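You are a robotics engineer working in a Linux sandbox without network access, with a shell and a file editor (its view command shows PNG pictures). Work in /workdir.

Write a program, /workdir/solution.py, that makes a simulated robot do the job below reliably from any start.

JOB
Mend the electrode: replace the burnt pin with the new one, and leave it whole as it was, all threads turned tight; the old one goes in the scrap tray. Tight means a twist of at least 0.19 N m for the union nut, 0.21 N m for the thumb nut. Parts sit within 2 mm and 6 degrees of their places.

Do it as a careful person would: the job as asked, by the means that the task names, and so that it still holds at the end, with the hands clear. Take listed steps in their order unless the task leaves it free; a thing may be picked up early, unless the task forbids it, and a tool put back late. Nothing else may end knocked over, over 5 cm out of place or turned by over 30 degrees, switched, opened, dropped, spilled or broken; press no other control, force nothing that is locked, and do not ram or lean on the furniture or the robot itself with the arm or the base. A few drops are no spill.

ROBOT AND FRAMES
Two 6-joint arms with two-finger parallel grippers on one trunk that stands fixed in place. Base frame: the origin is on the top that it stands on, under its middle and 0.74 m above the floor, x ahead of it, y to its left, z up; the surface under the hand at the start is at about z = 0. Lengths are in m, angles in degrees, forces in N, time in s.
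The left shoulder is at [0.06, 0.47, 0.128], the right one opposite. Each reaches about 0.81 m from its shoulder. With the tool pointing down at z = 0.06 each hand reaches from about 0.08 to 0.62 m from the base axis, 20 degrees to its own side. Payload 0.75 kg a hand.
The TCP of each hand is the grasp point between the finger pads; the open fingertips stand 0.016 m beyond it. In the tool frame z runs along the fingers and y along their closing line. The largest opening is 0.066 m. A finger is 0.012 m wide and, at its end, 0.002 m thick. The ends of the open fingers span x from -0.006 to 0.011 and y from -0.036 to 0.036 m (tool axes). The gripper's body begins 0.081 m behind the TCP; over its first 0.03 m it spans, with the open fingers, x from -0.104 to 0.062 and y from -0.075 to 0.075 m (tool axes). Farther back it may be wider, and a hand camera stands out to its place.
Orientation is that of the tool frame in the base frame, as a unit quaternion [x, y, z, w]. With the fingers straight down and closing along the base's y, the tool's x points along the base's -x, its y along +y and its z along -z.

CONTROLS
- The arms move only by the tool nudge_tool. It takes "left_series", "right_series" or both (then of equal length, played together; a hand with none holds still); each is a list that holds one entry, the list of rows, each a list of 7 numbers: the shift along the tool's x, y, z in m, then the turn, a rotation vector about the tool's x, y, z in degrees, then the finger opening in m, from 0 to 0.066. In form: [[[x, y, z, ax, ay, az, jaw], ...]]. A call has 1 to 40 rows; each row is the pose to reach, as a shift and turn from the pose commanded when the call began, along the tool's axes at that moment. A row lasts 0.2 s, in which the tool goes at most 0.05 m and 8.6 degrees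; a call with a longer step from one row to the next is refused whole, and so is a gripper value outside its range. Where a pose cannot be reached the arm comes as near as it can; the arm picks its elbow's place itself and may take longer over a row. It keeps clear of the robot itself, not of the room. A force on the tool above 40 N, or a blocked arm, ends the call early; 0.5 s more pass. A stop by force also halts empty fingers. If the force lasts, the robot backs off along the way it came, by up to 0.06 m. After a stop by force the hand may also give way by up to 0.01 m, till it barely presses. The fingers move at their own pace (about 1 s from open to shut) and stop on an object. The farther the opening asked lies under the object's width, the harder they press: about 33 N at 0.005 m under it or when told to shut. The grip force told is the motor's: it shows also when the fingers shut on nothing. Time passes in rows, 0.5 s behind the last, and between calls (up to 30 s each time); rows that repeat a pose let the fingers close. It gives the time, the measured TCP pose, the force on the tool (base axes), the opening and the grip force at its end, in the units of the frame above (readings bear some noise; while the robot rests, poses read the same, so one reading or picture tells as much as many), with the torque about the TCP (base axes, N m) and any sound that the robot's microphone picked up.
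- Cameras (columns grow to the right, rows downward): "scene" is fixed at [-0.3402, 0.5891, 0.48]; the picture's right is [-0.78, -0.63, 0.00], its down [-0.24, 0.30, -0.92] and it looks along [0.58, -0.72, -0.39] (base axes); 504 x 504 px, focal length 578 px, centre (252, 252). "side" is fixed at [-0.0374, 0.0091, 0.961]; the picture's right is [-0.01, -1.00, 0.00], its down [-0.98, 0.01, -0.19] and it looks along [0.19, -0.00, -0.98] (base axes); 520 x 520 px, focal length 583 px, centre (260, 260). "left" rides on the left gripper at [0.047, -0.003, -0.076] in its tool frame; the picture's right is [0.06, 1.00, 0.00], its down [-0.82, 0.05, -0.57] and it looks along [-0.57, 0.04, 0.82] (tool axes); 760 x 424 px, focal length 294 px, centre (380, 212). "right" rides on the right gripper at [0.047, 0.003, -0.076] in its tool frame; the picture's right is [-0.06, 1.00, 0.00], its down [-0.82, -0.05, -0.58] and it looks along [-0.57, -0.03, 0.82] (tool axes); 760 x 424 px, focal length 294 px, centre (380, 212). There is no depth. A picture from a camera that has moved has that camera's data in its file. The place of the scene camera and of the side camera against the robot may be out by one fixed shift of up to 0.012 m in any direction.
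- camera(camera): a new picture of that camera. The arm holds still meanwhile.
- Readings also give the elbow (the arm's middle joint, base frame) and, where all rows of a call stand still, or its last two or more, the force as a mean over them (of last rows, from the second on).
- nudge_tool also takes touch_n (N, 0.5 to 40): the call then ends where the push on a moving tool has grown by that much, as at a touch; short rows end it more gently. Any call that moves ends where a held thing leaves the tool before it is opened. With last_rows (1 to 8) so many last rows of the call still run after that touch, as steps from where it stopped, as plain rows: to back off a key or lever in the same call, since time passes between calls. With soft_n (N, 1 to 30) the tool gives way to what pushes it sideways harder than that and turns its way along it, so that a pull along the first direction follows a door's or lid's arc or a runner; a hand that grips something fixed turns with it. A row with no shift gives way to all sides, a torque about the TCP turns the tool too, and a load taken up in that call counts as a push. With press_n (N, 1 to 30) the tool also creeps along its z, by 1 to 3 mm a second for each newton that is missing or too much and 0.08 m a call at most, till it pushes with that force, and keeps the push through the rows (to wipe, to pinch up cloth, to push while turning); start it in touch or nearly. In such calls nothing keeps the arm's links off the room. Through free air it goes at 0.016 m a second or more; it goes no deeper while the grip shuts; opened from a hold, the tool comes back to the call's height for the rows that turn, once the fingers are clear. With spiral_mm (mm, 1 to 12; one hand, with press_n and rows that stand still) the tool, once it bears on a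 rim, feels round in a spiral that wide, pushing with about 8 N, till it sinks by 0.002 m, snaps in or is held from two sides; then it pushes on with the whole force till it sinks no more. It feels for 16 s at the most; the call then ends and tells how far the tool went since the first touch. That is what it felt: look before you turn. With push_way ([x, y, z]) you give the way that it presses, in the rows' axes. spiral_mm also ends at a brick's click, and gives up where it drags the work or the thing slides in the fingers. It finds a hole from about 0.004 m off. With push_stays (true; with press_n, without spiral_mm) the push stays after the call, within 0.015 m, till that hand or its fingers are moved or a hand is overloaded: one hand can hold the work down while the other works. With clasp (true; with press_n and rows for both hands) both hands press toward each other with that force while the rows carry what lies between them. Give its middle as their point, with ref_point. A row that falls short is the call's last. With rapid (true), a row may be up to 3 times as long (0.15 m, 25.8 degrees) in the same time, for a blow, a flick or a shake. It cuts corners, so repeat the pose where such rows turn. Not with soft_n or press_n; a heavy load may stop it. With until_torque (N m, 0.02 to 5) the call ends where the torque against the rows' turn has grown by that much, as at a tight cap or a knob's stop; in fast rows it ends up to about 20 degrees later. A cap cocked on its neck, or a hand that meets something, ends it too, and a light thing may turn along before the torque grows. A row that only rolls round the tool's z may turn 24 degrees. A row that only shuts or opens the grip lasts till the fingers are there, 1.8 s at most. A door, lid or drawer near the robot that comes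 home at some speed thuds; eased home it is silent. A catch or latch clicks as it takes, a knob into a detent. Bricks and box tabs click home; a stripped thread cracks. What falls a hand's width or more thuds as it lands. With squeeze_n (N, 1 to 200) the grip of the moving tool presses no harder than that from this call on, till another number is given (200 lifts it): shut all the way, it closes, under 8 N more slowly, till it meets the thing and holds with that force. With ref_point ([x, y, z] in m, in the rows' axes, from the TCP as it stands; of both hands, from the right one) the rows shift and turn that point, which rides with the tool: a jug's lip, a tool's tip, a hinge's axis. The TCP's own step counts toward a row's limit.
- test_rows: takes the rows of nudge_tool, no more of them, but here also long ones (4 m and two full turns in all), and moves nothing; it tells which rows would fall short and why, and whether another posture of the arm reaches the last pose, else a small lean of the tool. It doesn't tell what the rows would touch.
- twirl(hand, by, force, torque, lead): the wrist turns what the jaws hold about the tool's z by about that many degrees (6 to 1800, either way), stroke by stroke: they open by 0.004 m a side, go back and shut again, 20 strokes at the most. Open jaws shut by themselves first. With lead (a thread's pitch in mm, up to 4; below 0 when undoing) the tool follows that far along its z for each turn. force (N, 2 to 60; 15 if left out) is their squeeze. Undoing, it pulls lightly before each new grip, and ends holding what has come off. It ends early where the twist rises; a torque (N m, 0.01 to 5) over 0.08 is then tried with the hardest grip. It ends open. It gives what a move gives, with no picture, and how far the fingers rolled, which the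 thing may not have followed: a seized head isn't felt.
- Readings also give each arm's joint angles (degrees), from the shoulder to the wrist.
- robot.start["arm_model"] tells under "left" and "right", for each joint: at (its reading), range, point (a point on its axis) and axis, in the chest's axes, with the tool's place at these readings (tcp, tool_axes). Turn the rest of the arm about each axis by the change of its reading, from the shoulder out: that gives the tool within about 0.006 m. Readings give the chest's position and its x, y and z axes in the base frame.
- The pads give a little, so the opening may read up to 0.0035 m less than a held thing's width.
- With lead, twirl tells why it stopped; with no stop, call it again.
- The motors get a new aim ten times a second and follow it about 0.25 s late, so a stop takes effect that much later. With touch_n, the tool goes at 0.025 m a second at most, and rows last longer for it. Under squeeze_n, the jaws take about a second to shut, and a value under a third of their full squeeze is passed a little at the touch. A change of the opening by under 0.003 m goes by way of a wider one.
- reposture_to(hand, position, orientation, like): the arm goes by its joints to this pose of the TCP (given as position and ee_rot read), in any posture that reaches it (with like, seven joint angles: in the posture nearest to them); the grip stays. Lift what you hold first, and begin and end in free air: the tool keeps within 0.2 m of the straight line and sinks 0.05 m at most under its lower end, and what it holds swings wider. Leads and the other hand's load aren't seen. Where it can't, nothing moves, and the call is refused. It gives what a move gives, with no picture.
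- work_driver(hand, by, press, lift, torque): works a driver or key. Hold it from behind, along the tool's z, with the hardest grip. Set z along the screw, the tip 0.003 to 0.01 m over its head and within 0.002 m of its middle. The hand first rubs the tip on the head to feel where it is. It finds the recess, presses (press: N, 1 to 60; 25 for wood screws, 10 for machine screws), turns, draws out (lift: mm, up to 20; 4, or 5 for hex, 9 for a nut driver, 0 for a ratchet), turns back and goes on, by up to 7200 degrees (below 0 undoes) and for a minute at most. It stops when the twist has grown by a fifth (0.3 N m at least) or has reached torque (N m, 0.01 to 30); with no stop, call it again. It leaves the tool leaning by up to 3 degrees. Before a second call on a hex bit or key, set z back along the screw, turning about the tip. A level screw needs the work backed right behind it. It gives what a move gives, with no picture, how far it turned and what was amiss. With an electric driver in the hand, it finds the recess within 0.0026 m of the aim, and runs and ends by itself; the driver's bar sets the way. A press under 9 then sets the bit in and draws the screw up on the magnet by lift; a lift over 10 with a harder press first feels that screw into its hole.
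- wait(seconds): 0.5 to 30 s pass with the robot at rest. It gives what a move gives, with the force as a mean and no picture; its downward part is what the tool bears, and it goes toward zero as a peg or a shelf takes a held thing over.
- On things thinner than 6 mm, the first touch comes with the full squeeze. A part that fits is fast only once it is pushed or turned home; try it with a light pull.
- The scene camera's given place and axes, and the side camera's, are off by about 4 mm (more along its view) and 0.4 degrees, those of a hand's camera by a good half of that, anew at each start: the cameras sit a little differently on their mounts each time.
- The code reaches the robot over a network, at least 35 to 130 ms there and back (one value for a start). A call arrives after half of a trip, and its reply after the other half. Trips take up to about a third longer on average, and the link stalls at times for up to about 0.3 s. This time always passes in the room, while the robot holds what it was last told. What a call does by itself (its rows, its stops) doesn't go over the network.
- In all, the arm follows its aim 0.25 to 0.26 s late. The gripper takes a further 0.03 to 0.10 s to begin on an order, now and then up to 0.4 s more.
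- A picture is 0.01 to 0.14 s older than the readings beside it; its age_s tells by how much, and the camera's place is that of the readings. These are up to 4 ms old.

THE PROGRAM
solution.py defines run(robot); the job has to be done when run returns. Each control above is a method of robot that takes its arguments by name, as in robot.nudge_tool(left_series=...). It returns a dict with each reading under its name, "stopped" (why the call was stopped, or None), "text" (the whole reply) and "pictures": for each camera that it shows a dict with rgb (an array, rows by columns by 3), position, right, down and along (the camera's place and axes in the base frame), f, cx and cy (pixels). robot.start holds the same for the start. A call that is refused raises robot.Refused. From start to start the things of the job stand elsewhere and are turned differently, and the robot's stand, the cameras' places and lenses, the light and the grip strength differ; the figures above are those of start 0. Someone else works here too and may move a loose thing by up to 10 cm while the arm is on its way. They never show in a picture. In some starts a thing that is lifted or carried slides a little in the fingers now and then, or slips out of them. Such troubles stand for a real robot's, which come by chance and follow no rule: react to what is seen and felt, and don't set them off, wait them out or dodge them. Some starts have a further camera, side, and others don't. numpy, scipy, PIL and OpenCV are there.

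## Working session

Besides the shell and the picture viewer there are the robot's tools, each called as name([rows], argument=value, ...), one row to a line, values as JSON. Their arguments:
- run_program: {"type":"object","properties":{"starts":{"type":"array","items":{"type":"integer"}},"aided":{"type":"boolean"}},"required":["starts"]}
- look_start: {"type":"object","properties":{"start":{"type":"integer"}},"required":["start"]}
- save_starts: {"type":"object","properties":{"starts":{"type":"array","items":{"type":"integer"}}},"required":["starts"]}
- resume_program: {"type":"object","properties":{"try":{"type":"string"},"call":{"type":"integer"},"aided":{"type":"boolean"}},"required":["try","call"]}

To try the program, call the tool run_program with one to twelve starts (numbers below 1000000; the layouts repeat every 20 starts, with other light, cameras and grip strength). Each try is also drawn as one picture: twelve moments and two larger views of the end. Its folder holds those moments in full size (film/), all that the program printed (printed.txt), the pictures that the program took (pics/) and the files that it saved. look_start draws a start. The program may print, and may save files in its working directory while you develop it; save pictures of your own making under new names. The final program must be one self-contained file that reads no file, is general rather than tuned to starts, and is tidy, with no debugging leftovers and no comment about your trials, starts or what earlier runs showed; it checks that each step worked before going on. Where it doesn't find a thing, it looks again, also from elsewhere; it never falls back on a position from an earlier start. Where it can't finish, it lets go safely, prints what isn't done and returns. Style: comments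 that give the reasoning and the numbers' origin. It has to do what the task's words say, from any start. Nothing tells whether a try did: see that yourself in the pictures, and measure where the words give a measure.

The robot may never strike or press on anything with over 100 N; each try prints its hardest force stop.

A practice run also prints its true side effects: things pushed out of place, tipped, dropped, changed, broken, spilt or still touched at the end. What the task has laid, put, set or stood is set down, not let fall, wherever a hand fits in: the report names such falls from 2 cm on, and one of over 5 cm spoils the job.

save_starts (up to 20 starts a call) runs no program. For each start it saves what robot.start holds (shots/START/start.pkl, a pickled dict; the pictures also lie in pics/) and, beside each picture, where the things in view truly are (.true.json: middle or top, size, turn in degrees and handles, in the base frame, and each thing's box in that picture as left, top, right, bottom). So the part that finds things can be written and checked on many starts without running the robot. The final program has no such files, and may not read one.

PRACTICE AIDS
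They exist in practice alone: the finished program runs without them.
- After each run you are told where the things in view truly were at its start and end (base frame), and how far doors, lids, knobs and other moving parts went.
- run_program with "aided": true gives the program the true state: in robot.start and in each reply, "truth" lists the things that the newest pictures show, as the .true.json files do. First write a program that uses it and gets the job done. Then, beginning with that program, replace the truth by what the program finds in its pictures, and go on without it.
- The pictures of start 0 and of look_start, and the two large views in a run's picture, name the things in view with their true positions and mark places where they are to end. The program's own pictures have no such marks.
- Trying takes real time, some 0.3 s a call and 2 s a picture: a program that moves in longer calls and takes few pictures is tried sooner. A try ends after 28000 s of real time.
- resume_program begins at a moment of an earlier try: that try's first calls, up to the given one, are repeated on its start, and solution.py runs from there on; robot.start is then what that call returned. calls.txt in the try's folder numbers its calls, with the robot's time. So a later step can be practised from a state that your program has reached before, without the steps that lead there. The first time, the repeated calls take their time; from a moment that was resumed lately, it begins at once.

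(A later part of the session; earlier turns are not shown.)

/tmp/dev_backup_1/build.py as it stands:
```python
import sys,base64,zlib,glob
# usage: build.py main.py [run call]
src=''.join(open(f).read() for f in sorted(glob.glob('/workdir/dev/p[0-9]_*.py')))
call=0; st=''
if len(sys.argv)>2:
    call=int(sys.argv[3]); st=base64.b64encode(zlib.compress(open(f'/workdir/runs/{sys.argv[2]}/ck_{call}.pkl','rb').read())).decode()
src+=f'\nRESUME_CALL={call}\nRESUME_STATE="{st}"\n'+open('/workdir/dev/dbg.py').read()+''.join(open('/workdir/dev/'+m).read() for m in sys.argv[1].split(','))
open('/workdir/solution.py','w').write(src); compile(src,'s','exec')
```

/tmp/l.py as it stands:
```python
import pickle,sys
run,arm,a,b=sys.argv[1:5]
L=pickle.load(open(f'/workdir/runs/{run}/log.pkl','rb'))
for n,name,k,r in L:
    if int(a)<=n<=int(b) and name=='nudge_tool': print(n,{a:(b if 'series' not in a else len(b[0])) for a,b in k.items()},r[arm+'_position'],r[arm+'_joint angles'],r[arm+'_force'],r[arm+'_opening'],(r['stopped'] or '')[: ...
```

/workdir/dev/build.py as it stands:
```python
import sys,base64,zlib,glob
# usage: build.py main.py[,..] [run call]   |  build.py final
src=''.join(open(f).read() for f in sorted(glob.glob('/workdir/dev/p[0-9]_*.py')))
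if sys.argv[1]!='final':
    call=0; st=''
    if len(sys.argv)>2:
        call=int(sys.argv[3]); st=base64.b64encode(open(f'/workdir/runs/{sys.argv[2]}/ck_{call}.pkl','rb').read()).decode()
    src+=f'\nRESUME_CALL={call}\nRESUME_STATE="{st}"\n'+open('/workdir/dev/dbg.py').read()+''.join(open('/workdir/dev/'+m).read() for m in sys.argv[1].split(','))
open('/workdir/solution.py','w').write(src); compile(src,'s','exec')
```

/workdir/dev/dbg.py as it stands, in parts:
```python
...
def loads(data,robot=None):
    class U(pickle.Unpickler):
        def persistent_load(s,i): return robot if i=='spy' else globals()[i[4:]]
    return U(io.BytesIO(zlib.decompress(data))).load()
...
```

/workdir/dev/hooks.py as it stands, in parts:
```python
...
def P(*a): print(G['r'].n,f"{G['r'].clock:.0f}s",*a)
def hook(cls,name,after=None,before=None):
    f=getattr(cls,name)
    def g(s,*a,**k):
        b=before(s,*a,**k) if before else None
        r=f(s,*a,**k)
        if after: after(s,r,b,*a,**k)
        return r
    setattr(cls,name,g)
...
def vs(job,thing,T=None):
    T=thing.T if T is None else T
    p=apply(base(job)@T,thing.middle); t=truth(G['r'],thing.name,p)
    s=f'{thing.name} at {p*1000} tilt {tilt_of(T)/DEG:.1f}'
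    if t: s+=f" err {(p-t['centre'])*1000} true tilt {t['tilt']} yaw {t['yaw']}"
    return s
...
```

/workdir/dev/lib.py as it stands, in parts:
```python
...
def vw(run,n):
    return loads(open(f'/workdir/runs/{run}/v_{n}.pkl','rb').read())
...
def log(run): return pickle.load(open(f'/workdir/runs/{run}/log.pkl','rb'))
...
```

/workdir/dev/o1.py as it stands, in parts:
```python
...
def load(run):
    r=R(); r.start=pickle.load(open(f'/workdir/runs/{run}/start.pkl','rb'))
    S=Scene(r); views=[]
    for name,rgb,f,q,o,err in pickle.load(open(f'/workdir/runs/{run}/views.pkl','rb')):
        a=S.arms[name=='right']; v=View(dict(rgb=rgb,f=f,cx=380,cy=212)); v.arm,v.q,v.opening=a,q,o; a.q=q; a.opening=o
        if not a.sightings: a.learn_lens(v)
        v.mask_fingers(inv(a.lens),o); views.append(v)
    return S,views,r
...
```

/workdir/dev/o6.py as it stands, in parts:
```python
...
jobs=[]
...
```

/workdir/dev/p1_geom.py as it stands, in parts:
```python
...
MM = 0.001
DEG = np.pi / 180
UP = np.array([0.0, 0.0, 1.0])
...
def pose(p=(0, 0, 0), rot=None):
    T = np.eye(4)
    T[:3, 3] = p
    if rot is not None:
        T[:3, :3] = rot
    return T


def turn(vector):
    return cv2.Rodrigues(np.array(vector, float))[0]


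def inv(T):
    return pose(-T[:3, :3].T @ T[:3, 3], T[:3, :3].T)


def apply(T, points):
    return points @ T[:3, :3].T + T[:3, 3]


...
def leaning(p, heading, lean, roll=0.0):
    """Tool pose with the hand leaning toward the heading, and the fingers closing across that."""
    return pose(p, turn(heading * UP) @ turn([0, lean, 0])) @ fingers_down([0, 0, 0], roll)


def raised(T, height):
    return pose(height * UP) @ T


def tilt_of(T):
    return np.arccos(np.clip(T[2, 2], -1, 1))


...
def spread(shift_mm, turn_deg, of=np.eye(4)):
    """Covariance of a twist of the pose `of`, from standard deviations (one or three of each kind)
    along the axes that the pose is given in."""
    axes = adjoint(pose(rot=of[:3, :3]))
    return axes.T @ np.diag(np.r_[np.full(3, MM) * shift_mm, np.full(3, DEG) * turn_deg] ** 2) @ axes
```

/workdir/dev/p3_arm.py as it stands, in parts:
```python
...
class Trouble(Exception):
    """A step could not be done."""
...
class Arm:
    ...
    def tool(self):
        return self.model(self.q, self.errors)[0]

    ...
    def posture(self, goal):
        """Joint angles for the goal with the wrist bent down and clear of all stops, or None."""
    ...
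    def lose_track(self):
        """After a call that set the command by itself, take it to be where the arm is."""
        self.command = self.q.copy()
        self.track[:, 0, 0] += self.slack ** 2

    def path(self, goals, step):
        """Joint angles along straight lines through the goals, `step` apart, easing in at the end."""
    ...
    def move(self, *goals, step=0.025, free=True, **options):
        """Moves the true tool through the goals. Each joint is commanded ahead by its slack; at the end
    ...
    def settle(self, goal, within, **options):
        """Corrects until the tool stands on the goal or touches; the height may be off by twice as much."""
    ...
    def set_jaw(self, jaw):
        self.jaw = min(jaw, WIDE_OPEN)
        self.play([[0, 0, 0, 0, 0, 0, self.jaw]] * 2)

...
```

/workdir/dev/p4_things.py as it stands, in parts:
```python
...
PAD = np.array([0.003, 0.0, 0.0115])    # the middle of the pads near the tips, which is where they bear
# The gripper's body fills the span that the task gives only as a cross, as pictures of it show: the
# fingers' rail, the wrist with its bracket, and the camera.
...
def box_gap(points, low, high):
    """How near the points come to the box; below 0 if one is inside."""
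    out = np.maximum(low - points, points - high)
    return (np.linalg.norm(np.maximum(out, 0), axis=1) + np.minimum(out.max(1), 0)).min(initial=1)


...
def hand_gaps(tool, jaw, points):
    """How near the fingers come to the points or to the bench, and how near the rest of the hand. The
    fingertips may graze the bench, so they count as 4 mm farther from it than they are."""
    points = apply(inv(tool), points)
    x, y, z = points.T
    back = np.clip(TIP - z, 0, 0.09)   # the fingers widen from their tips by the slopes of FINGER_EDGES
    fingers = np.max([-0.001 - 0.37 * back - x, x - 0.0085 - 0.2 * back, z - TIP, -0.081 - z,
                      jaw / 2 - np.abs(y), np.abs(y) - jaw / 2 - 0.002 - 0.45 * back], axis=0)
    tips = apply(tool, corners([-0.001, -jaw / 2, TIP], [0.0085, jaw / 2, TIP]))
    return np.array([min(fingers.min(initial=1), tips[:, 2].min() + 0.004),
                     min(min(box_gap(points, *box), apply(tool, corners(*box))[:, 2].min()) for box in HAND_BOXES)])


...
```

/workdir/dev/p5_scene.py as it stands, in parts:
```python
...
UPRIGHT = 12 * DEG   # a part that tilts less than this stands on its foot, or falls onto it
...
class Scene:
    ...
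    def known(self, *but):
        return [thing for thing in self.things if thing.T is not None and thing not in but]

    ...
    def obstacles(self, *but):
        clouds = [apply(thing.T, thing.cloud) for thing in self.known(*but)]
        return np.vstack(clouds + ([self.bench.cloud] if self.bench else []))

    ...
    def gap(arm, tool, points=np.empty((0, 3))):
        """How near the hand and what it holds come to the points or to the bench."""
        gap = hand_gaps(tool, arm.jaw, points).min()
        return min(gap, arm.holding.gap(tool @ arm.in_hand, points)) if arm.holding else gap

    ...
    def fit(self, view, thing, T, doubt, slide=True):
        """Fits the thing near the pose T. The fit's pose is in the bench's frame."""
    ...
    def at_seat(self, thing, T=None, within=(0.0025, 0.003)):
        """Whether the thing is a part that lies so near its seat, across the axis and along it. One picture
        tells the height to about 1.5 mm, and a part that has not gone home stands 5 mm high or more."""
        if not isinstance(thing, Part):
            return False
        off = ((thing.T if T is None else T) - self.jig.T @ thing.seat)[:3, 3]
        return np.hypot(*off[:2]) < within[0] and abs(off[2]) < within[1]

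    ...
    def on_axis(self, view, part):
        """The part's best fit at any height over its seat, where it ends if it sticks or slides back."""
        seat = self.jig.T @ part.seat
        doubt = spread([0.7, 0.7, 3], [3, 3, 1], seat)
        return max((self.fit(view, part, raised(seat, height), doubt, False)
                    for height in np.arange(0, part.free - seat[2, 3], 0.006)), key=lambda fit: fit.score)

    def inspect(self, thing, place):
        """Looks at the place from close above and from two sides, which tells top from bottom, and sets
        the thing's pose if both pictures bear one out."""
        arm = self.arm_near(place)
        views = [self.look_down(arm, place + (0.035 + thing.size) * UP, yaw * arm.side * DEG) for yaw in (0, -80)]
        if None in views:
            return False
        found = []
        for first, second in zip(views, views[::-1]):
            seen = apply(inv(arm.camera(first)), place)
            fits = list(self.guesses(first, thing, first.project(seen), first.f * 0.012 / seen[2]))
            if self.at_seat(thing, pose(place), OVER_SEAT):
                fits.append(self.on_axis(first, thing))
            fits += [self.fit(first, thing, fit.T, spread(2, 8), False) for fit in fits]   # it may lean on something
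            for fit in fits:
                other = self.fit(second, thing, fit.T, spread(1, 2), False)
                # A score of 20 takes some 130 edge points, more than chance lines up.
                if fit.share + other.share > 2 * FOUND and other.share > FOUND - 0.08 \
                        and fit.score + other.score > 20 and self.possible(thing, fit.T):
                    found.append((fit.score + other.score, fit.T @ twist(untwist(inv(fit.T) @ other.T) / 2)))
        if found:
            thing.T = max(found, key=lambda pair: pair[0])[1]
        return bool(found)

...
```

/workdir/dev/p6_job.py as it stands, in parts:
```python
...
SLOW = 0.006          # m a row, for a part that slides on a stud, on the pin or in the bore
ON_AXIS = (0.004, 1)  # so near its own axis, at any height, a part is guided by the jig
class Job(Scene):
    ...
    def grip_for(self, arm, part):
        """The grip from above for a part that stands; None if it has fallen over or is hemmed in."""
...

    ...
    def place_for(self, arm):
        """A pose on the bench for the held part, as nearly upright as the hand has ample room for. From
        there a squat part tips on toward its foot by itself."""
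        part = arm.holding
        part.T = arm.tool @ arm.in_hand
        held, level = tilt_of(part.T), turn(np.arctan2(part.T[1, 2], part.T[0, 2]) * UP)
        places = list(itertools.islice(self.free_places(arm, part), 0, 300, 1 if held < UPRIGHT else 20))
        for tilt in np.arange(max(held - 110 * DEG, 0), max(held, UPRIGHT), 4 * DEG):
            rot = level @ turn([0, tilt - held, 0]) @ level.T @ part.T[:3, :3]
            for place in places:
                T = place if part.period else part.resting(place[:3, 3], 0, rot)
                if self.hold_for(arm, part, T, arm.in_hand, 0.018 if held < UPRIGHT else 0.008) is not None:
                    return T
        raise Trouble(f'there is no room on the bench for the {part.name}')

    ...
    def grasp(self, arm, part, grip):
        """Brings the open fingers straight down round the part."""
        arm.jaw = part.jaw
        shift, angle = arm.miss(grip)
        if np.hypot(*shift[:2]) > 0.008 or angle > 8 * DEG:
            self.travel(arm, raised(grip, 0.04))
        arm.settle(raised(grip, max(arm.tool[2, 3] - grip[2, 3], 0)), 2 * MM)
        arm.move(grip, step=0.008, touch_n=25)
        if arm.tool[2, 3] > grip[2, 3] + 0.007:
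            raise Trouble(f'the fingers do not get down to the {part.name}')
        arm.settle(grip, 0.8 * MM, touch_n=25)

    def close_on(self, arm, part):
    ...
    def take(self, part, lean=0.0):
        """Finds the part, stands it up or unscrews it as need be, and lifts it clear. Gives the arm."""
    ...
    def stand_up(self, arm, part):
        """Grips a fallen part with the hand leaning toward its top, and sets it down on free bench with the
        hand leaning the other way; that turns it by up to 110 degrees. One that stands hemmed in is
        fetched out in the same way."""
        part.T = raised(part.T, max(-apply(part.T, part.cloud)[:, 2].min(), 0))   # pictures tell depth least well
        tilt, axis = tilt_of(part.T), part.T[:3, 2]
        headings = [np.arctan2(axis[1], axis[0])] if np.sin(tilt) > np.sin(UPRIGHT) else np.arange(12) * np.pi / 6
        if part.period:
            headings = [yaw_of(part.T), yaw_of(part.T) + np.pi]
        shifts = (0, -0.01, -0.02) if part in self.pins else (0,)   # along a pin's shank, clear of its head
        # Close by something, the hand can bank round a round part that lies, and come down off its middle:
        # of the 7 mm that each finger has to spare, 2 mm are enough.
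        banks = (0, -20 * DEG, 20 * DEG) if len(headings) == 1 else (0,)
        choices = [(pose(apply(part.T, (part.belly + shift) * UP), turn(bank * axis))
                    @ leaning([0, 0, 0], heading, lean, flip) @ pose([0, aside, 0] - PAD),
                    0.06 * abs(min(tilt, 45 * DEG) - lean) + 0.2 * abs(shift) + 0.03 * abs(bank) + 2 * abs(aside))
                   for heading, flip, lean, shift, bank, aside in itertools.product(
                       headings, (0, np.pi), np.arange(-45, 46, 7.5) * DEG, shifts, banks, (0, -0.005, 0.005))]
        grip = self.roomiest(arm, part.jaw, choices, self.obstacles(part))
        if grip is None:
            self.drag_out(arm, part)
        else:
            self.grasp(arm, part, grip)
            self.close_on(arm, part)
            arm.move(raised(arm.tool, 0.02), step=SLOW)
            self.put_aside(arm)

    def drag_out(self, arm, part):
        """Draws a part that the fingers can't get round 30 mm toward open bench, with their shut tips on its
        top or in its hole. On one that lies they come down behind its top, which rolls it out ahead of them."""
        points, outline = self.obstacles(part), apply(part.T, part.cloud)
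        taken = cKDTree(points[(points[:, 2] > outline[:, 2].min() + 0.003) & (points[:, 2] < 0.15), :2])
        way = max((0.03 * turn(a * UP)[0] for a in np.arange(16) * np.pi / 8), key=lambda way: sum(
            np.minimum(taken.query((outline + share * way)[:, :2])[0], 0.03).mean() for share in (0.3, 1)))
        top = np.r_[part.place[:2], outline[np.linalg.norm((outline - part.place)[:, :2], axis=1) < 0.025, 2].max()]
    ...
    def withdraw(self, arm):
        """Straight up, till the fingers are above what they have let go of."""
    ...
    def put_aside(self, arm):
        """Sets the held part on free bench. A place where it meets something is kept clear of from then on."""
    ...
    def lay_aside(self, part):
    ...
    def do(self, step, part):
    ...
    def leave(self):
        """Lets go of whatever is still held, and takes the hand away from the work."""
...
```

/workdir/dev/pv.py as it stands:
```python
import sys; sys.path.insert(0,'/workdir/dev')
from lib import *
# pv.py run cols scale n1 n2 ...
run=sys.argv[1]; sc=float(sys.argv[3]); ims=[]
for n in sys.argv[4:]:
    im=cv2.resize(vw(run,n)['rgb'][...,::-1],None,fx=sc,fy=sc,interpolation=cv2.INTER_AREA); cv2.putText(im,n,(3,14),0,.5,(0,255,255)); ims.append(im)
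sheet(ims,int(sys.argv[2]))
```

```bash
cd /workdir; grep -E "=====|DROP|trying again|LOST|DONE|passed its limit" runs/036_start43/dev.txt | cut -c1-125; awk '/===== 4/{f=1} f' runs/036_start43/dev.txt | grep -v " sight " | cut -c1-170 | head -60
```

```text
15 32s ===== 0 locate new pin
23 58s ===== 1 lay_aside thumb nut
59 158s DROP thumb nut at [174.1  94.1 107.8] tilt 0.4 err [25.1 36.1 -3.2] true ti
dropped thumb nut; trying again
95 STOPPED stopped in row 3 (left hand): the force on the tool passed its limit at 51 N (the readings
there is no room on the bench for the thumb nut; trying again
254 859s ===== 2 lay_aside thumb nut
285 949s DROP thumb nut at [155.2 -64.7 124. ] tilt 0.3 err [ 5.2 -4.7 13. ] true ti
dropped thumb nut; trying again
329 1055s ===== 3 lay_aside spatter guard
340 1079s DROP spatter guard at [112.7 -74.3 117.2] tilt 0.1 err [-37.3 -74.3  -8.8] 
dropped spatter guard; trying again
370 1148s ===== 4 lay_aside union nut
394 1209s DROP union nut at [149.3   1.6 127.4] tilt 0.5 err [-0.7  1.6 38.4] true ti
dropped union nut; trying again
the union nut is nowhere to be seen; trying again
504 1630s LOST union nut KeyError()
504 1630s ===== 5 lay_aside electrode face
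the electrode face is nowhere to be seen; trying again
629 2130s LOST electrode face KeyError()
629 2130s ===== 6 lay_aside sleeve
the sleeve is nowhere to be seen; trying again
853 2987s LOST sleeve KeyError()
853 2987s ===== 7 scrap burnt pin
the burnt pin is nowhere to be seen; trying again
1114 3961s LOST burnt pin KeyError()
1114 3961s ===== 8 install new pin
the new pin does not go down into its place; trying again
1206 STOPPED stopped in row 2 (left hand): the force on the tool passed its limit at 57 N (the readings
the new pin is not on its seat; trying again
1335 STOPPED stopped in row 4 (right hand): the force on the tool passed its limit at 40 N (the reading
1352 STOPPED stopped in row 4 (right hand): the force on the tool passed its limit at 40 N (the reading
the new pin does not go down into its place; trying again
the new pin does not go down into its place; trying again
the new pin does not go down into its place; trying again
1476 4804s LOST new pin Trouble('gave up on the new pin')
1476 4804s ===== 12 install spatter guard
1485 4820s DROP spatter guard at [  74.8 -132.3   70.2] tilt 0.2 err [ 2.8  7.7 46.2] 
dropped spatter guard; trying again
the spatter guard does not go down into its place; trying again
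the spatter guard does not go down into its place; trying again
the spatter guard does not go down into its place; trying again
the spatter guard does not go down into its place; trying again
1668 5186s LOST spatter guard Trouble('gave up on the spatter guard')
1668 5186s ===== 13 install thumb nut
1719 5314s ===== 14 install thumb nut
1779 5459s DONE ['union nut', 'electrode face', 'sleeve', 'burnt pin', 'new pin', 'spatter guard']
370 1148s ===== 4 lay_aside union nut
372 1152s measure True 0.84 182 union nut at [150.1  -0.   61. ] tilt 0.2 err [ 0.1 -0.   0. ] true tilt 0 yaw -90.0 moved [ 0.1 -0.   0.1]
374 1158s stroke [-163.4  163.6]
377 1166s roll -327.0 did -326.4 T -0.11 o 40.3 tool [149.8  -0.2  73.5]
379 1174s roll -327.0 did -326.2 T -0.05 o 40.4 tool [150.2   0.4  74.4]
381 1182s roll -327.0 did -326.3 T -0.03 o 40.9 tool [150.4   0.4  76.1]
383 1188s roll -261.0 did -260.4 T 0.03 o 41.3 tool [150.2   0.4  76.1]
388 1197s closed right union nut 41.3 yaw 2 lean 0 belly [ 3.1 -0.   9.7]
394 1209s DROP union nut at [149.3   1.6 127.4] tilt 0.5 err [-0.7  1.6 38.4] true ti
dropped union nut; trying again
398 1217s SEARCH union nut at [150.   -1.  134.9] tilt 0.2 err [-1.   1.  52.9] true tilt 25 yaw 59.0
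403 1231s inspect False [150.  -0.  61.] 
412 1269s inspect False [143.3 -25.8  22.5] 
419 1295s inspect False [202.5  -1.9  32.5] 
432 1348s inspect False [141.2 -58.   18.9] 
436 1366s inspect False [157.7 -55.6  26. ] 
the union nut is nowhere to be seen; trying again
448 1408s SEARCH union nut at [150.   -1.  134.9] tilt 0.2 err [-1.   1.  52.9] true tilt 25 yaw 59.0
452 1418s inspect False [150.  -0.  61.] 
461 1455s inspect False [144.1 -26.4  22.5] 
468 1483s inspect False [205.4  -0.8  30.7] 
472 1503s inspect False [219.6   0.2  16.9] 
485 1556s inspect False [141.4 -59.5  18.9] 
489 1574s inspect False [158.3 -57.1  26. ] 
493 1590s inspect False [146.7 -52.6  32.2] 
504 1630s LOST union nut KeyError()
checkpoint 504
504 1630s ===== 5 lay_aside electrode face
507 1640s measure False 0.40 208 electrode face at [150.   -0.   73.9] tilt 0.0 err [-1.   1.  -0.1] true tilt 0 yaw -92.0 moved [0. 0. 0.]
507 1640s SEARCH electrode face at [150.   -0.   73.9] tilt 0.0 err [-1.   1.  -0.1] true tilt 0 yaw -92.0
512 1655s inspect False [150.   -0.   73.9] 
519 1686s inspect False [177.4  -5.1  18.4] 
523 1700s inspect False [ 122.  -114.2   30. ] 
531 1738s inspect False [154.7 -29.9  18.4] 
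539 1773s inspect False [  65.3 -114.1   29.9] 
543 1789s inspect False [  41.7 -114.    30. ] 
549 1814s inspect False [  49.1 -125.9   24. ] 
554 1832s inspect False [143.   40.7  18.8] 
the electrode face is nowhere to be seen; trying again
571 1895s SEARCH electrode face at [150.   -0.   73.9] tilt 0.0 err [-1.   1.  -0.1] true tilt 0 yaw -92.0
575 1904s inspect False [150.   -0.   73.9] 
582 1935s inspect False [177.8  -4.8  18.3] 
586 1949s inspect False [ 123.  -114.1   29.9] 
594 1989s inspect False [153.3 -30.7  18.4] 
602 2024s inspect False [  69.6 -114.6   30. ] 
606 2040s inspect False [  42.1 -114.5   30. ] 
612 2064s inspect False [  41.  -125.7   23.9] 
629 2130s LOST electrode face KeyError()
checkpoint 629
629 2130s ===== 6 lay_aside sleeve
632 2140s measure False 0.37 44 sleeve at [150.  -0.  62.] tilt 0.0 moved [0. 0. 0.]
632 2140s SEARCH sleeve at [150.  -0.  62.] tilt 0.0
637 2155s inspect False [150.  -0.  62.] 
644 2180s inspect False [193.  -18.1  11.7] 
649 2201s inspect False [184.6  15.8  11.5] 
653 2216s inspect False [190.2  26.9  12. ] 
660 2249s inspect False [159.2 -34.5  12.1] 
664 2262s inspect False [133.3 -33.7  21.6] 
668 2282s inspect False [158.5 -29.9  21.7] 
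675 2312s inspect False [212.4  16.9  21.6] 
```

```bash
cd /workdir; ls runs/036_start43/v_39* runs/036_start43/v_40[0-5]*; python3 dev/pv.py 036_start43 2 0.85 400 403; cp /tmp/m.png /tmp/m1.png; ls runs/036_start52/v_2[78]*;  python3 dev/pv.py 036_start52 2 0.85 279 281; python3 -c "
import cv2,numpy as np
cv2.imwrite('/tmp/m.png',np.vstack([cv2.imread('/tmp/m1.png'),cv2.imread('/tmp/m.png')]))"; sed -n '/===== 1 /,/===== 2 /p' runs/036_start43/dev.txt | grep -E "DROP|STAND|stood|closed|lower|hold|STOPPED|again" | cut -c1-200
```

```text
runs/036_start43/v_401.pkl
runs/036_start43/v_403.pkl
runs/036_start43/v_405.pkl
runs/036_start52/v_27.pkl
runs/036_start52/v_271.pkl
runs/036_start52/v_273.pkl
runs/036_start52/v_275.pkl
runs/036_start52/v_277.pkl
runs/036_start52/v_279.pkl
runs/036_start52/v_281.pkl
runs/036_start52/v_284.pkl
runs/036_start52/v_286.pkl
runs/036_start52/v_288.pkl
57 153s closed left thumb nut 26.4 yaw 1 lean 0 belly [3.3 0.  6.3]
59 158s DROP thumb nut at [174.1  94.1 107.8] tilt 0.4 err [25.1 36.1 -3.2] true ti
dropped thumb nut; trying again
71 184s STAND_UP thumb nut at [131.7 181.6  10.9] tilt 178.9 err [-0.3 -0.4  1.9] true tilt 180 yaw -150.0
75 STOPPED stopped in row 3 (left hand): the force on the tool changed by as much as was asked; the c
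76 205s closed left thumb nut 26.9 yaw -59 lean 45 belly [ 4.4  0.  13.6]
79 241s hold 0.30 213 belly [ 1.4  0.  16.1] shift [-3.   0.   2.4] turn [ 0.2 -1.  -0.2] thumb nut at [ 92.1 210.8  26.2] tilt 171.3 err [ 0.1 -0.2  0.2] true tilt 173 yaw -90.0
81 246s lower -9.587291610684695e-05 entry miss [0.8 0.2] end miss [0.3 0.2 0.1] F [-3.2, -4.9, 0.0]
83 250s stood thumb nut at [ 84.2 211.1  10.6] tilt 172.5
91 268s STAND_UP thumb nut at [ 83.5 209.2  11.1] tilt 178.6
95 STOPPED stopped in row 3 (left hand): the force on the tool passed its limit at 51 N (the readings
96 288s closed left thumb nut 26.9 yaw -60 lean 45 belly [ 4.2 -0.  13. ]
99 321s hold 0.26 214 belly [ 2.7 -0.  14.3] shift [-1.4 -0.   1.3] turn [-0.1 -0.1  0.1] thumb nut at [ 86.4 214.   25.8] tilt 172.0 err [-0.6 -0.   0.8] true tilt 173 yaw -31.0
101 325s lower 2.2890774141196696e-05 entry miss [-0.8  1.3] end miss [-0.5  1.8 -0. ] F [0.1, 1.6, 2.4]
103 329s stood thumb nut at [ 84.2 210.   10.6] tilt 172.7 err [-0.8 -0.   1.6] true tilt 180 yaw -31.0
111 347s STAND_UP thumb nut at [ 85.  209.3  11.1] tilt 179.0 err [-0.  -0.7  2.1] true tilt 180 yaw -31.0
119 372s closed left thumb nut 26.9 yaw -59 lean 45 belly [ 5.3 -0.  11.8]
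122 407s hold 0.25 210 belly [ 3.7 -0.  12.7] shift [-1.5 -0.   0.9] turn [-0.1 -0.   0.1] thumb nut at [ 88.5 213.2  23.7] tilt 170.0 err [-1.5  0.2  0.7] true tilt 170 yaw 29.0
125 STOPPED stopped in row 3 (left hand): the force on the tool changed by as much as was asked; the c
125 413s lower 0.0007371304559362288 entry miss [-0.4  0.8] end miss [-0.5 -1.3 -0.7] F [0.6, -0.3, 1.6]
127 417s stood thumb nut at [ 85.7 212.3  12. ] tilt 169.8 err [-1.3  0.3  3. ] true tilt 180 yaw 28.0
135 435s STAND_UP thumb nut at [ 86.2 211.2  11.2] tilt 178.8 err [-0.8 -0.8  2.2] true tilt 180 yaw 28.0
144 462s closed left thumb nut 26.9 yaw -29 lean 45 belly [ 4.1  0.  11.5]
147 495s hold 0.24 200 belly [ 4.  -0.  12.6] shift [-0.2 -0.   1.1] turn [-0.1  0.3  0.1] thumb nut at [ 86.1 212.1  25.5] tilt 173.4 err [-0.9  0.1  0.5] true tilt 174 yaw 58.0
149 500s lower 0.00012485935961255995 entry miss [-1.  -0.4] end miss [-0.2 -0.3 -0.1] F [-2.8, 0.6, 7.3]
151 504s stood thumb nut at [ 83.8 211.4  10.7] tilt 172.8 err [-2.2 -0.6  1.7] true tilt 180 yaw 58.0
159 521s STAND_UP thumb nut at [ 85.1 211.1  10.9] tilt 178.7 err [-0.9 -0.9  1.9] true tilt 180 yaw 58.0
163 540s closed left thumb nut 26.9 yaw -30 lean 45 belly [ 4.5 -0.  11.7]
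166 575s hold 0.28 212 belly [ 4.7 -0.1 11.8] shift [ 0.2 -0.1  0.1] turn [ 0.   2.3 -0. ] thumb nut at [ 83.8 211.3  26. ] tilt 174.7 err [-1.2 -0.7  1. ] true tilt 174 yaw 88.0
there is no room on the bench for the thumb nut; trying again
178 636s STAND_UP thumb nut at [ 84.4 211.5  11.1] tilt 178.6 err [-0.6 -0.5  2.1] true tilt 180 yaw 88.0
183 658s closed left thumb nut 26.9 yaw 0 lean 45 belly [ 3.1  0.  11.6]
187 697s hold 0.19 201 belly [ 4.2 -0.  12.6] shift [ 1.2 -0.   1.1] turn [-0.4 -0.2  0.4] thumb nut at [331.6 339.   21. ] tilt 172.2 err [4.6 2.  3. ] true tilt 173 yaw 29.0
190 705s lower 0.002284764269114614 entry miss [-0.5  0.2] end miss [-1.9  1.6 -2.3] F [-3.1, -0.6, 6.2]
192 709s stood thumb nut at [339.6 340.   13. ] tilt 172.4 err [5.6 2.  4. ] true tilt 180 yaw 57.0
200 728s STAND_UP thumb nut at [335.8 338.8  10.7] tilt 178.7 err [1.8 0.8 1.7] true tilt 180 yaw 57.0
204 744s closed left thumb nut 26.9 yaw -180 lean 45 belly [ 3.5  0.  12.1]
208 759s hold 0.20 215 belly [ 3.8  0.  13.3] shift [0.3 0.  1.2] turn [-0.  -0.7  0. ] thumb nut at [319.8 341.8  29. ] tilt 94.1 err [1.8 0.8 1. ] true tilt 95 yaw -95.0
210 763s lower 0.000545561703542214 entry miss [ 0.8 -0.6] end miss [-0.4  1.2 -0.5] F [3.9, -1.6, 1.3]
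212 767s stood thumb nut at [320.7 340.   14.7] tilt 93.3 err [0.7 1.  0.7] true tilt 90 yaw -92.0
220 783s STAND_UP thumb nut at [321.8 339.9  16.1] tilt 90.8 err [1.8 0.9 2.1] true tilt 90 yaw -92.0
225 797s closed left thumb nut 26.6 yaw 1 lean 30 belly [ 3.7  0.  11.5]
228 809s hold 0.38 131 belly [ 3.1  0.  11.8] shift [-0.6  0.   0.3] turn [-0.1  0.2 -0.2] thumb nut at [339.2 340.7  27.6] tilt 19.9 err [2.2 0.7 0.6] true tilt 20 yaw -54.0
231 814s lower 0.0008746009119165524 entry miss [-0.4  1.4] end miss [ 0.8  0.6 -0.9] F [-7.2, 3.6, 4.6]
233 819s stood thumb nut at [337.3 341.5  12.2] tilt 20.0 err [-1.7  0.5  3.2] true tilt 0 yaw -53.0
245 845s closed left thumb nut 26.7 yaw 0 lean 0 belly [3.1 0.  5.9]
248 849s hold 0.32 135 belly [ 2.6 -0.   6.5] shift [-0.4 -0.   0.7] turn [-0.1 -0.8 -0. ] thumb nut at [338.7 341.5  24.6] tilt 0.6 err [1.7 0.5 1.6] true tilt 1 yaw -53.0
249 STOPPED stopped in row 7 (left hand): the force on the tool changed by as much as was asked; the c
250 STOPPED stopped in row 3 (left hand): the force on the tool changed by as much as was asked; the c
250 853s lower 0.0012708484139192268 entry miss [-0.4  0.5] end miss [-0.4 -0.6 -1.3] F [-2.5, 1.0, 1.1]ls: cannot access 'runs/036_start43/v_39*': No such file or directory
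Traceback (most recent call last):
  File "/workdir/dev/pv.py", line 6, in <module>
    im=cv2.resize(vw(run,n)['rgb'][...,::-1],None,fx=sc,fy=sc,interpolation=cv2.INTER_AREA); cv2.putText(im,n,(3,14),0,.5,(0,255,255)); ims.append(im)
                  ~~^^^^^^^
  File "/workdir/dev/lib.py", line 7, in vw
    return loads(open(f'/workdir/runs/{run}/v_{n}.pkl','rb').read())
                 ~~~~^^^^^^^^^^^^^^^^^^^^^^^^^^^^^^^^^^^^^^^
FileNotFoundError: [Errno 2] No such file or directory: '/workdir/runs/036_start43/v_400.pkl'
Traceback (most recent call last):
  File "<string>", line 3, in <module>
    cv2.imwrite('/tmp/m.png',np.vstack([cv2.imread('/tmp/m1.png'),cv2.imread('/tmp/m.png')]))
                             ~~~~~~~~~^^^^^^^^^^^^^^^^^^^^^^^^^^^^^^^^^^^^^^^^^^^^^^^^^^^^^^
ValueError: all the input array dimensions except for the concatenation axis must match exactly, but along dimension 1, the array at index 0 has size 1368 and the array at index 1 has size 1292
```

View /tmp/m.png

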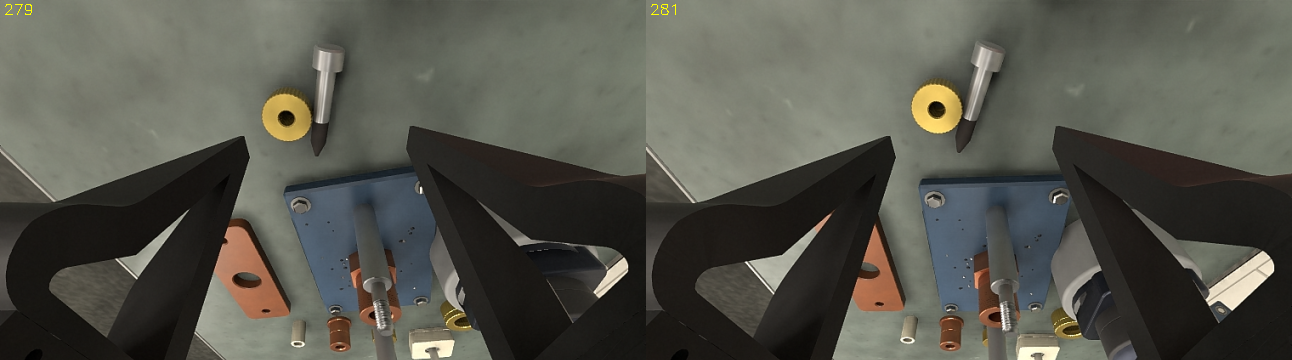

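```bash
cd /workdir; python3 /tmp/l.py 036_start43 left 92 96 | cut -c1-200; python3 /tmp/l.py 036_start55 left 447 454 | cut -c1-200; cat > dev/o16.py <<'E'
import sys; sys.path.insert(0,'/workdir/dev')
from lib import *
run='036_start52'
job,k,jg=loads(open(f'/workdir/runs/{run}/ck_248.pkl','rb').read())
for n in (281,):
    d=vw(run,n)
    for t,(name,T) in zip(job.things,d['things']): t.T=T
    arm=[a for a in job.arms if a.name==d['arm']][0]; arm.errors=d['errors']; arm.q=d['q']
    part=job.old_pin
    part.T = raised(part.T, max(-apply(part.T, part.cloud)[:, 2].min(), 0))
    tilt, axis = tilt_of(part.T), part.T[:3, 2]
    heading=np.arctan2(axis[1], axis[0])
    pts=job.obstacles(part)
    print(n,'head',part.T[:3,3]*1000,'heading',round(heading/DEG),[t.place*1000 for t in job.thumb_nuts],[(t['centre']) for t in d['truth'] if t['name']=='thumb nut'],apply(d['base'],job.thumb_nuts[0].place)*1000)
    for shift in (0,-.01,-.02,-.027):
      for lean in (-45,-22,0,22,45):
        for flip in (0,np.pi):
          t=leaning(apply(part.T, (part.belly + shift) * UP), heading, lean*DEG, flip) @ pose(-PAD)
          print('   ',shift,lean,round(flip),np.min([hand_gaps(raised(t,h),part.jaw,pts) for h in np.arange(0,.08,.015)],axis=0)*1000,[arm.posture(raised(t,h)) is not None for h in (0,.1)],end=';')
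        print()
E
python3 dev/o16.py; python3 dev/pv.py 036_start43 2 0.85 401 403
```

```text
92 {'left_series': 22} [0.0874, 0.2197, 0.0553] [108.1, -21.8, 0.0, 162.1, -79.7, 31.9, 118.6] [-0.8, 0.4, -0.5] 0.041 
93 {'left_series': 11, 'touch_n': 25} [0.0884, 0.2193, 0.0182] [108.1, -8.7, 0.0, 164.9, -106.1, 33.0, 149.1] [-0.3, 6.8, 8.4] 0.0413 
94 {'left_series': 4, 'touch_n': 25} [0.0883, 0.2192, 0.018] [108.1, -8.7, 0.0, 164.9, -106.1, 32.9, 148.5] [-8.2, 16.8, 14.1] 0.0413 
95 {'left_series': 4, 'touch_n': 25} [0.0882, 0.2192, 0.0181] [108.1, -8.7, 0.0, 164.9, -106.2, 33.0, 148.9] [-2.7, 6.0, 9.5] 0.0415 stopped in row 3 (le
96 {'left_series': 2} [0.0889, 0.2198, 0.0179] [108.2, -8.6, 0.0, 164.9, -105.8, 33.3, 148.6] [2.9, 1.7, 2.2] 0.0269 
447 {'left_series': 29} [0.281, 0.3276, 0.0544] [61.9, -13.4, 0.0, 155.4, -71.4, 42.4, 124.4] [-1.7, 1.0, -0.7] 0.0241 
448 {'left_series': 11, 'touch_n': 25} [0.281, 0.3275, 0.0171] [62.2, -2.7, 0.0, 157.6, -86.2, 40.3, 143.8] [-6.8, 5.5, 9.3] 0.0245 
449 {'left_series': 4, 'touch_n': 25} [0.2812, 0.3271, 0.017] [62.5, -2.3, 0.0, 157.2, -85.3, 40.8, 143.8] [-14.6, 5.2, 19.3] 0.0252 
450 {'left_series': 4, 'touch_n': 25} [0.2812, 0.3272, 0.017] [62.5, -2.3, 0.0, 157.3, -85.5, 40.8, 143.8] [-12.8, 6.8, 17.8] 0.0252 
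451 {'left_series': 4, 'touch_n': 25} [0.2813, 0.327, 0.017] [62.3, -2.5, 0.0, 157.3, -85.4, 40.5, 143.6] [-16.9, 5.0, 21.9] 0.0255 
452 {'left_series': 4, 'touch_n': 25} [0.2813, 0.3268, 0.017] [62.4, -2.4, 0.0, 157.4, -85.7, 40.6, 143.7] [-3.6, -0.6, 3.9] 0.0255 stopped in row 4 (le
453 {'left_series': 2} [0.2816, 0.3283, 0.0172] [62.2, -2.5, 0.0, 157.4, -85.5, 40.7, 143.4] [-2.0, 0.5, -0.4] 0.0088 
454 {'left_series': 9} [0.282, 0.3287, 0.0371] [62.1, -8.3, 0.0, 156.5, -77.8, 41.7, 133.6] [-1.8, -0.5, 1.2] 0.0088 
281 head [  99.4 -157.9    8.3] heading 70 [array([ 99.5, 158.1,  10.1]), array([ 129.4, -129.3,   10. ])] [[0.135, -0.141, 0.009], [0.097, 0.147, 0.009]] [ 98.2 146.6  10.1]
    0 -45 0 [-5.4 -8.7] [True, False];    0 -45 3 [ -5.5 -18.4] [True, False];
    0 -22 0 [-4.2 23. ] [True, True];    0 -22 3 [-4.2 22.1] [True, True];
    0 0 0 [-3.1  6.3] [True, True];    0 0 3 [-3.1 16.6] [False, False];
    0 22 0 [-11.7 -13.1] [True, True];    0 22 3 [-3.1 -7.1] [False, False];
    0 45 0 [-16.4 -16.1] [True, True];    0 45 3 [-16.1 -17.8] [False, False];
    -0.01 -45 0 [-5.5 -7.6] [True, True];    -0.01 -45 3 [ -5.5 -15.5] [True, False];
    -0.01 -22 0 [-3.6 23.6] [True, True];    -0.01 -22 3 [-5.5 22.6] [True, True];
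    -0.01 0 0 [-3.1  6.4] [True, True];    -0.01 0 3 [-3.1 21.1] [False, False];
    -0.01 22 0 [-4.7 -3.7] [True, True];    -0.01 22 3 [-3.   2.3] [False, False];
    -0.01 45 0 [-15.6 -21.4] [True, True];    -0.01 45 3 [-12.7 -21.6] [False, False];
    -0.02 -45 0 [-1.6 -7.9] [True, True];    -0.02 -45 3 [ -1.4 -12.9] [True, True];
    -0.02 -22 0 [-3.6 24. ] [True, True];    -0.02 -22 3 [-3.6 23.1] [True, True];
    -0.02 0 0 [-3.7  6.6] [True, True];    -0.02 0 3 [-3.7 26. ] [False, False];
    -0.02 22 0 [-4.5  2.3] [True, True];    -0.02 22 3 [-3.1  5.4] [False, False];
    -0.02 45 0 [-12.  -21.7] [True, True];    -0.02 45 3 [ -7.  -18.6] [False, False];
    -0.027 -45 0 [ 0.6 -7.2] [True, True];    -0.027 -45 3 [ -3.  -11.2] [True, True];
    -0.027 -22 0 [ 0.7 24.3] [True, True];    -0.027 -22 3 [ 0.1 23.4] [True, True];
    -0.027 0 0 [-3.5  6.8] [True, True];    -0.027 0 3 [-3.2 30.6] [False, False];
    -0.027 22 0 [-4.1  0.8] [True, True];    -0.027 22 3 [-4.1  6.7] [False, False];
    -0.027 45 0 [ -9.  -21.2] [True, True];    -0.027 45 3 [ -5.4 -15.8] [False, False];
```

View /tmp/m.png

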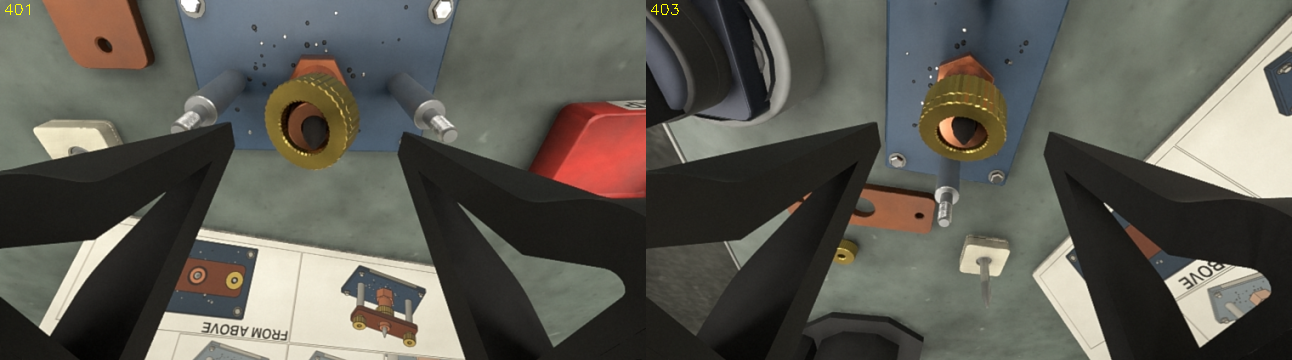

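```bash
cd /workdir; python3 - <<'E'
import pickle,glob,numpy as np
np.set_printoptions(precision=1,suppress=True,linewidth=200)
D=[]
for f in sorted(glob.glob('/workdir/runs/034_*/log.pkl')):
    L=pickle.load(open(f,'rb')); i=0
    while i<len(L):
        n,name,k,r=L[i]
        if k.get('touch_n')==25:
            arm='left' if 'left_series' in k else 'right'; j=i
            while L[j+1][2].get('touch_n')==25: j+=1
            D.append((r[arm+'_position'][2]-L[j][3][arm+'_position'][2])*1000); i=j
        i+=1
print(np.sort(D))
E
cat dev/o6.py
```

```text
[-2.5 -2.1 -1.5 -1.3 -1.2 -1.2 -1.1 -1.  -0.9 -0.8 -0.8 -0.7 -0.6 -0.5 -0.4 -0.3 -0.2 -0.1  0.   0.   0.   0.   0.   0.   0.   0.   0.   0.   0.   0.   0.   0.   0.   0.   0.   0.   0.   0.   0.
  0.   0.   0.   0.   0.   0.   0.1  0.1  0.1  0.2  0.2  0.2  0.2  0.2  0.2  0.3  0.4  0.4  0.5  0.5  0.6  0.7  0.7  0.8  0.8  0.9  0.9  1.   1.1  1.1  1.2  1.2  1.2  1.2  1.4  2.2  2.2  2.5  2.6
  2.8  3.1  3.3  3.8  4.7]
# offline: every inspect of the given runs again
import sys,re,time; sys.path.insert(0,'/workdir/dev')
from lib import *
from multiprocessing import Pool
def one(a):
    run,n,name,place,old=a
    job,_,_=loads(open(f'/workdir/runs/{run}/ck_15.pkl','rb').read())
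    ns=[k for k in vlist(run) if k<=n][-2:]
    views=[]; job.pins=[job.old_pin,job.new_pin]
    for k in ns:
        d=vw(run,k); w=mkview(d); w.arm=[x for x in job.arms if x.name==d['arm']][0]; w.q=d['q']; views.append(w)
    w.arm.errors=d['errors']
    for t,(nm,T) in zip(job.things,d['things']): t.T=T
    thing=[t for t in job.things if t.name==name and t.T is None][0]
    it=iter(views); job.look_down=lambda *a:next(it)
    t0=time.time(); ok=job.inspect(thing,apply(inv(d['base']),place*MM))
    class R: truth=d['truth']
    s=f'{run} {n} {name} {ok} {time.time()-t0:.1f}s '
    p=apply(d['base'],thing.place) if ok else place*MM
    t=truth(R,name,p)
    if ok: s+=f"tilt {tilt_of(thing.T)/DEG:.0f} "
    if t: s+=f"true {t['tilt']} err {(p-t['centre'])*1000}"
    return s+' | old '+old
jobs=[]
for f in sorted(glob.glob(f'/workdir/runs/{sys.argv[1]}*/dev.txt')):
    for l in open(f):
        m=re.search(r'SEARCH (.*) at',l)
        if m: name=m[1]
        m=re.match(r'(\d+) \d+s inspect (\w+) \[(.*?)\](.*)',l)
        if m:
            o=re.search(r'tilt (\S+)',m[4]); jobs.append((f.split('/')[-2],int(m[1]),name,np.array(m[3].split(),float),o[1] if o else m[2]))
with Pool(2) as p:
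    for s in p.map(one,jobs): print(s)
```

```bash
cd /workdir; python3 - <<'E'
def sub(p,old,new):
    s=open(p).read(); assert s.count(old)==1,old; open(p,'w').write(s.replace(old,new))
J='/workdir/dev/p6_job.py'; S='/workdir/dev/p5_scene.py'
sub(J,'''        if arm.tool[2, 3] > grip[2, 3] + 0.007:
            raise Trouble(f'the fingers do not get down to the {part.name}')
        arm.settle(grip, 0.8 * MM, touch_n=25)
''','''        short = max(arm.tool[2, 3] - grip[2, 3], 0)
        if short > 0.007:
            raise Trouble(f'the fingers do not get down to the {part.name}')
        # With the fingertips within 2 mm of the bench, a correction downward would only build up force.
        arm.settle(raised(grip, short) if self.gap(arm, arm.tool) < GRAZE + 0.002 else grip, 0.8 * MM, touch_n=25)
''')
T='/workdir/dev/p4_things.py'
sub(T,'''    """How near the fingers come to the points or to the bench, and how near the rest of the hand. The
    fingertips may graze the bench, so they count as 4 mm farther from it than they are."""''',
'''    """How near the fingers come to the points or to the bench, and how near the rest of the hand."""''')
sub(T,"tips[:, 2].min() + 0.004)","tips[:, 2].min() + GRAZE)")
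sub(T,"# The gripper's body fills","GRAZE = 0.004                           # the tips may graze the bench: they count as so much farther from it\n# The gripper's body fills")
sub(J,'''        held, level = tilt_of(part.T), turn(np.arctan2(part.T[1, 2], part.T[0, 2]) * UP)
''','''        held = tilt_of(part.T)
        # It is turned back from where its top points; one that is upside down, from where the hand leans.
        top = part.T[:2, 2] if held < np.pi - UPRIGHT else -arm.tool[:2, 2]
        level = turn(np.arctan2(top[1], top[0]) * UP)
''')
sub(J,'''        if grip is None:
            self.drag_out(arm, part)
        else:
            self.grasp(arm, part, grip)
            self.close_on(arm, part)
            arm.move(raised(arm.tool, 0.02), step=SLOW)
            self.put_aside(arm)
''','''        if grip is None:
            return self.make_room(arm, part)
        self.grasp(arm, part, grip)
        self.close_on(arm, part)
        arm.move(raised(arm.tool, 0.02), step=SLOW)
        self.put_aside(arm)

    def make_room(self, arm, part):
        """Takes away a loose part that stands within a finger's width of this one; else this one has to move."""
        for other in self.known(part):
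            if box_gap(apply(inv(part.T) @ other.T, other.cloud), part.low, part.high) < 0.012 \\
                    and not self.at_seat(other, within=ON_AXIS) and self.grip_for(arm, other) is not None:
                return self.lay_aside(other)
        self.drag_out(arm, part)
''')
sub(S,'''        """The part's best fit at any height over its seat, where it ends if it sticks or slides back."""
        seat = self.jig.T @ part.seat
        doubt = spread([0.7, 0.7, 3], [3, 3, 1], seat)
        return max((self.fit(view, part, raised(seat, height), doubt, False)
                    for height in np.arange(0, part.free - seat[2, 3], 0.006)), key=lambda fit: fit.score)
''','''        """The part's best fits at any height over its seat, where it ends if it sticks or slides back: one
        for sitting straight, and one each for being cocked a little and by as much as its hole allows."""
        seat = self.jig.T @ part.seat
        for tilt, count, play in ((0, 1, 0.7), (11 * DEG, 6, 1.5), (23 * DEG, 10, 2)):
            starts = [raised(seat, height) @ pose(part.middle, turn(tilt * turn(a * UP)[0])) @ pose(-part.middle)
                      for height in np.arange(0, part.free - seat[2, 3], 0.006)
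                      for a in np.arange(count) * 2 * np.pi / count]
            yield max((self.fit(view, part, T, spread([play, play, 3], [4, 4, 1], T), False) for T in starts),
                      key=lambda fit: fit.score)
''')
sub(S,"                fits.append(self.on_axis(first, thing))\n","                fits += self.on_axis(first, thing)\n")
s=open('/workdir/dev/o6.py').read()
s=s.replace("jobs.append((f.split('/')[-2],int(m[1]),name,np.array(m[3].split(),float),o[1] if o else m[2]))","pl=np.array(m[3].split(),float); (len(sys.argv)<3 or (abs(pl[1])<3 or abs(abs(pl[1])-58)<3) and pl[2]>55) and jobs.append((f.split('/')[-2],int(m[1]),name,pl,o[1] if o else m[2]))")
open('/workdir/dev/o6.py','w').write(s)
E
time python3 dev/o6.py '03[46]' axis
```

```text
034_start45 354 thumb nut False 10.2s true 0 err [ 33. 197.  82.] | old False
034_start45 387 thumb nut False 12.6s true 0 err [ 33. 197.  82.] | old False
034_start45 420 thumb nut False 12.0s true 0 err [ 33. 197.  82.] | old False
034_start45 453 thumb nut False 10.0s true 0 err [ 33. 197.  82.] | old False
036_start43 403 union nut True 34.3s tilt 25 true 25 err [-0.4  0.2 -0.2] | old False
036_start43 452 union nut True 34.4s tilt 26 true 25 err [-0.2  0.1 -0.1] | old False
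036_start43 512 electrode face False 28.2s true 0 err [-1.   1.  -0.1] | old False
036_start43 575 electrode face False 27.5s true 0 err [-1.   1.  -0.1] | old False
036_start43 637 sleeve False 25.5s  | old False
036_start43 746 sleeve False 24.9s  | old False
036_start43 861 burnt pin False 12.0s true 0 err [ 0. -0.  0.] | old False
036_start43 992 burnt pin False 12.1s true 0 err [ 0. -0.  0.] | old False
036_start43 1251 new pin False 12.0s true 94 err [-97.  14.  66.] | old False
036_start48 342 union nut True 33.4s tilt 20 true 20 err [ 0.2  0.1 -1.1] | old 19.6
036_start48 415 sleeve True 24.0s tilt 2 true 0 err [-0.1  0.4  1.7] | old 0.9
036_start48 667 thumb nut False 12.2s true 180 err [ 19.  -70.   81.9] | old False
036_start52 186 union nut True 33.1s tilt 0 true 0 err [ 0.2 -0.1 -0.7] | old 0.4
036_start55 322 union nut True 32.9s tilt 0 true 0 err [ 0.3  0.1 -0.4] | old 0.3
036_start55 378 sleeve True 24.5s tilt 4 true 0 err [-0.1  0.3  2.1] | old 2.3
real	3m31.255s
user	6m54.717s
sys	0m0.407s
```

```bash
cd /workdir; cat > dev/t_res.py <<'E'
hook(Job,'stand_up',lambda s,r,b,arm,part:P('stood',vs(s,part)),lambda s,arm,part:P('STAND_UP',vs(s,part)))
hook(Job,'drag_out',None,lambda s,arm,part:P('DRAG',vs(s,part)))
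def main(robot,job,first):
    for arm in job.arms:
        arm.take(robot.start); arm.lose_track()
    arm=job.busy=min(job.arms,key=lambda a:a.tool[2,3]); arm.set_jaw(0.03); job.withdraw(arm)
    name,part=job.plan[first]; part.astray=True
    job.do(getattr(job,name),part)
    job.leave(); P('DONE')
E
grep -A4 DROP runs/036_start43/dev.txt | head -6 | cut -c1-100; sed -n 58,66p runs/036_start43/calls.txt; grep -A4 "DROP burnt" runs/036_start52/dev.txt | cut -c1-100
cp runs/036_start43/ck_23.pkl runs/036_start43/ck_62.pkl; cp runs/036_start43/ck_370.pkl runs/036_start43/ck_397.pkl; cp runs/036_start52/ck_248.pkl runs/036_start52/ck_266.pkl
python3 dev/build.py hooks.py,t_res.py 036_start43 62 && echo built
```

```text
59 158s DROP thumb nut at [174.1  94.1 107.8] tilt 0.4 err [25.1 36.1 -3.2] true ti
dropped thumb nut; trying again
63 167s SEARCH thumb nut at [183.7 116.   75.9] tilt 0.3 err [ 51.7 -66.   66.9] true tilt 180 yaw -
69 179s inspect True [131.2 182.6   8.9] thumb nut at [131.4 181.4  10.7] tilt 178.7 err [-0.6 -0.6 
71 184s measure True 0.78 192 thumb nut at [131.7 181.6  10.9] tilt 178.9 err [-0.3 -0.4  1.9] true 
--
58 155.8 s nudge_tool
59 157.6 s nudge_tool
60 161.8 s nudge_tool
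61 163.1 s nudge_tool
62 164.7 s nudge_tool
63 167.1 s nudge_tool
64 169.6 s nudge_tool
65 169.6 s camera
66 173.9 s nudge_tool
263 676s DROP burnt pin at [ 64.6 -92.1 108.6] tilt 0.2 err [-35.4 -92.1  10.6] true
dropped burnt pin; trying again
269 690s measure True 0.88 170 scrap tray at [  40.1 -262.7   15.6] tilt 0.5 err [ 0.1 -2.7  1.6] tr
269 690s SEARCH burnt pin at [  53.9 -132.5  105.1] tilt 0.2 err [-61.1   5.5  98.1] true tilt 94 ya
273 700s inspect False [  53.9 -132.3   33. ] 
built
```

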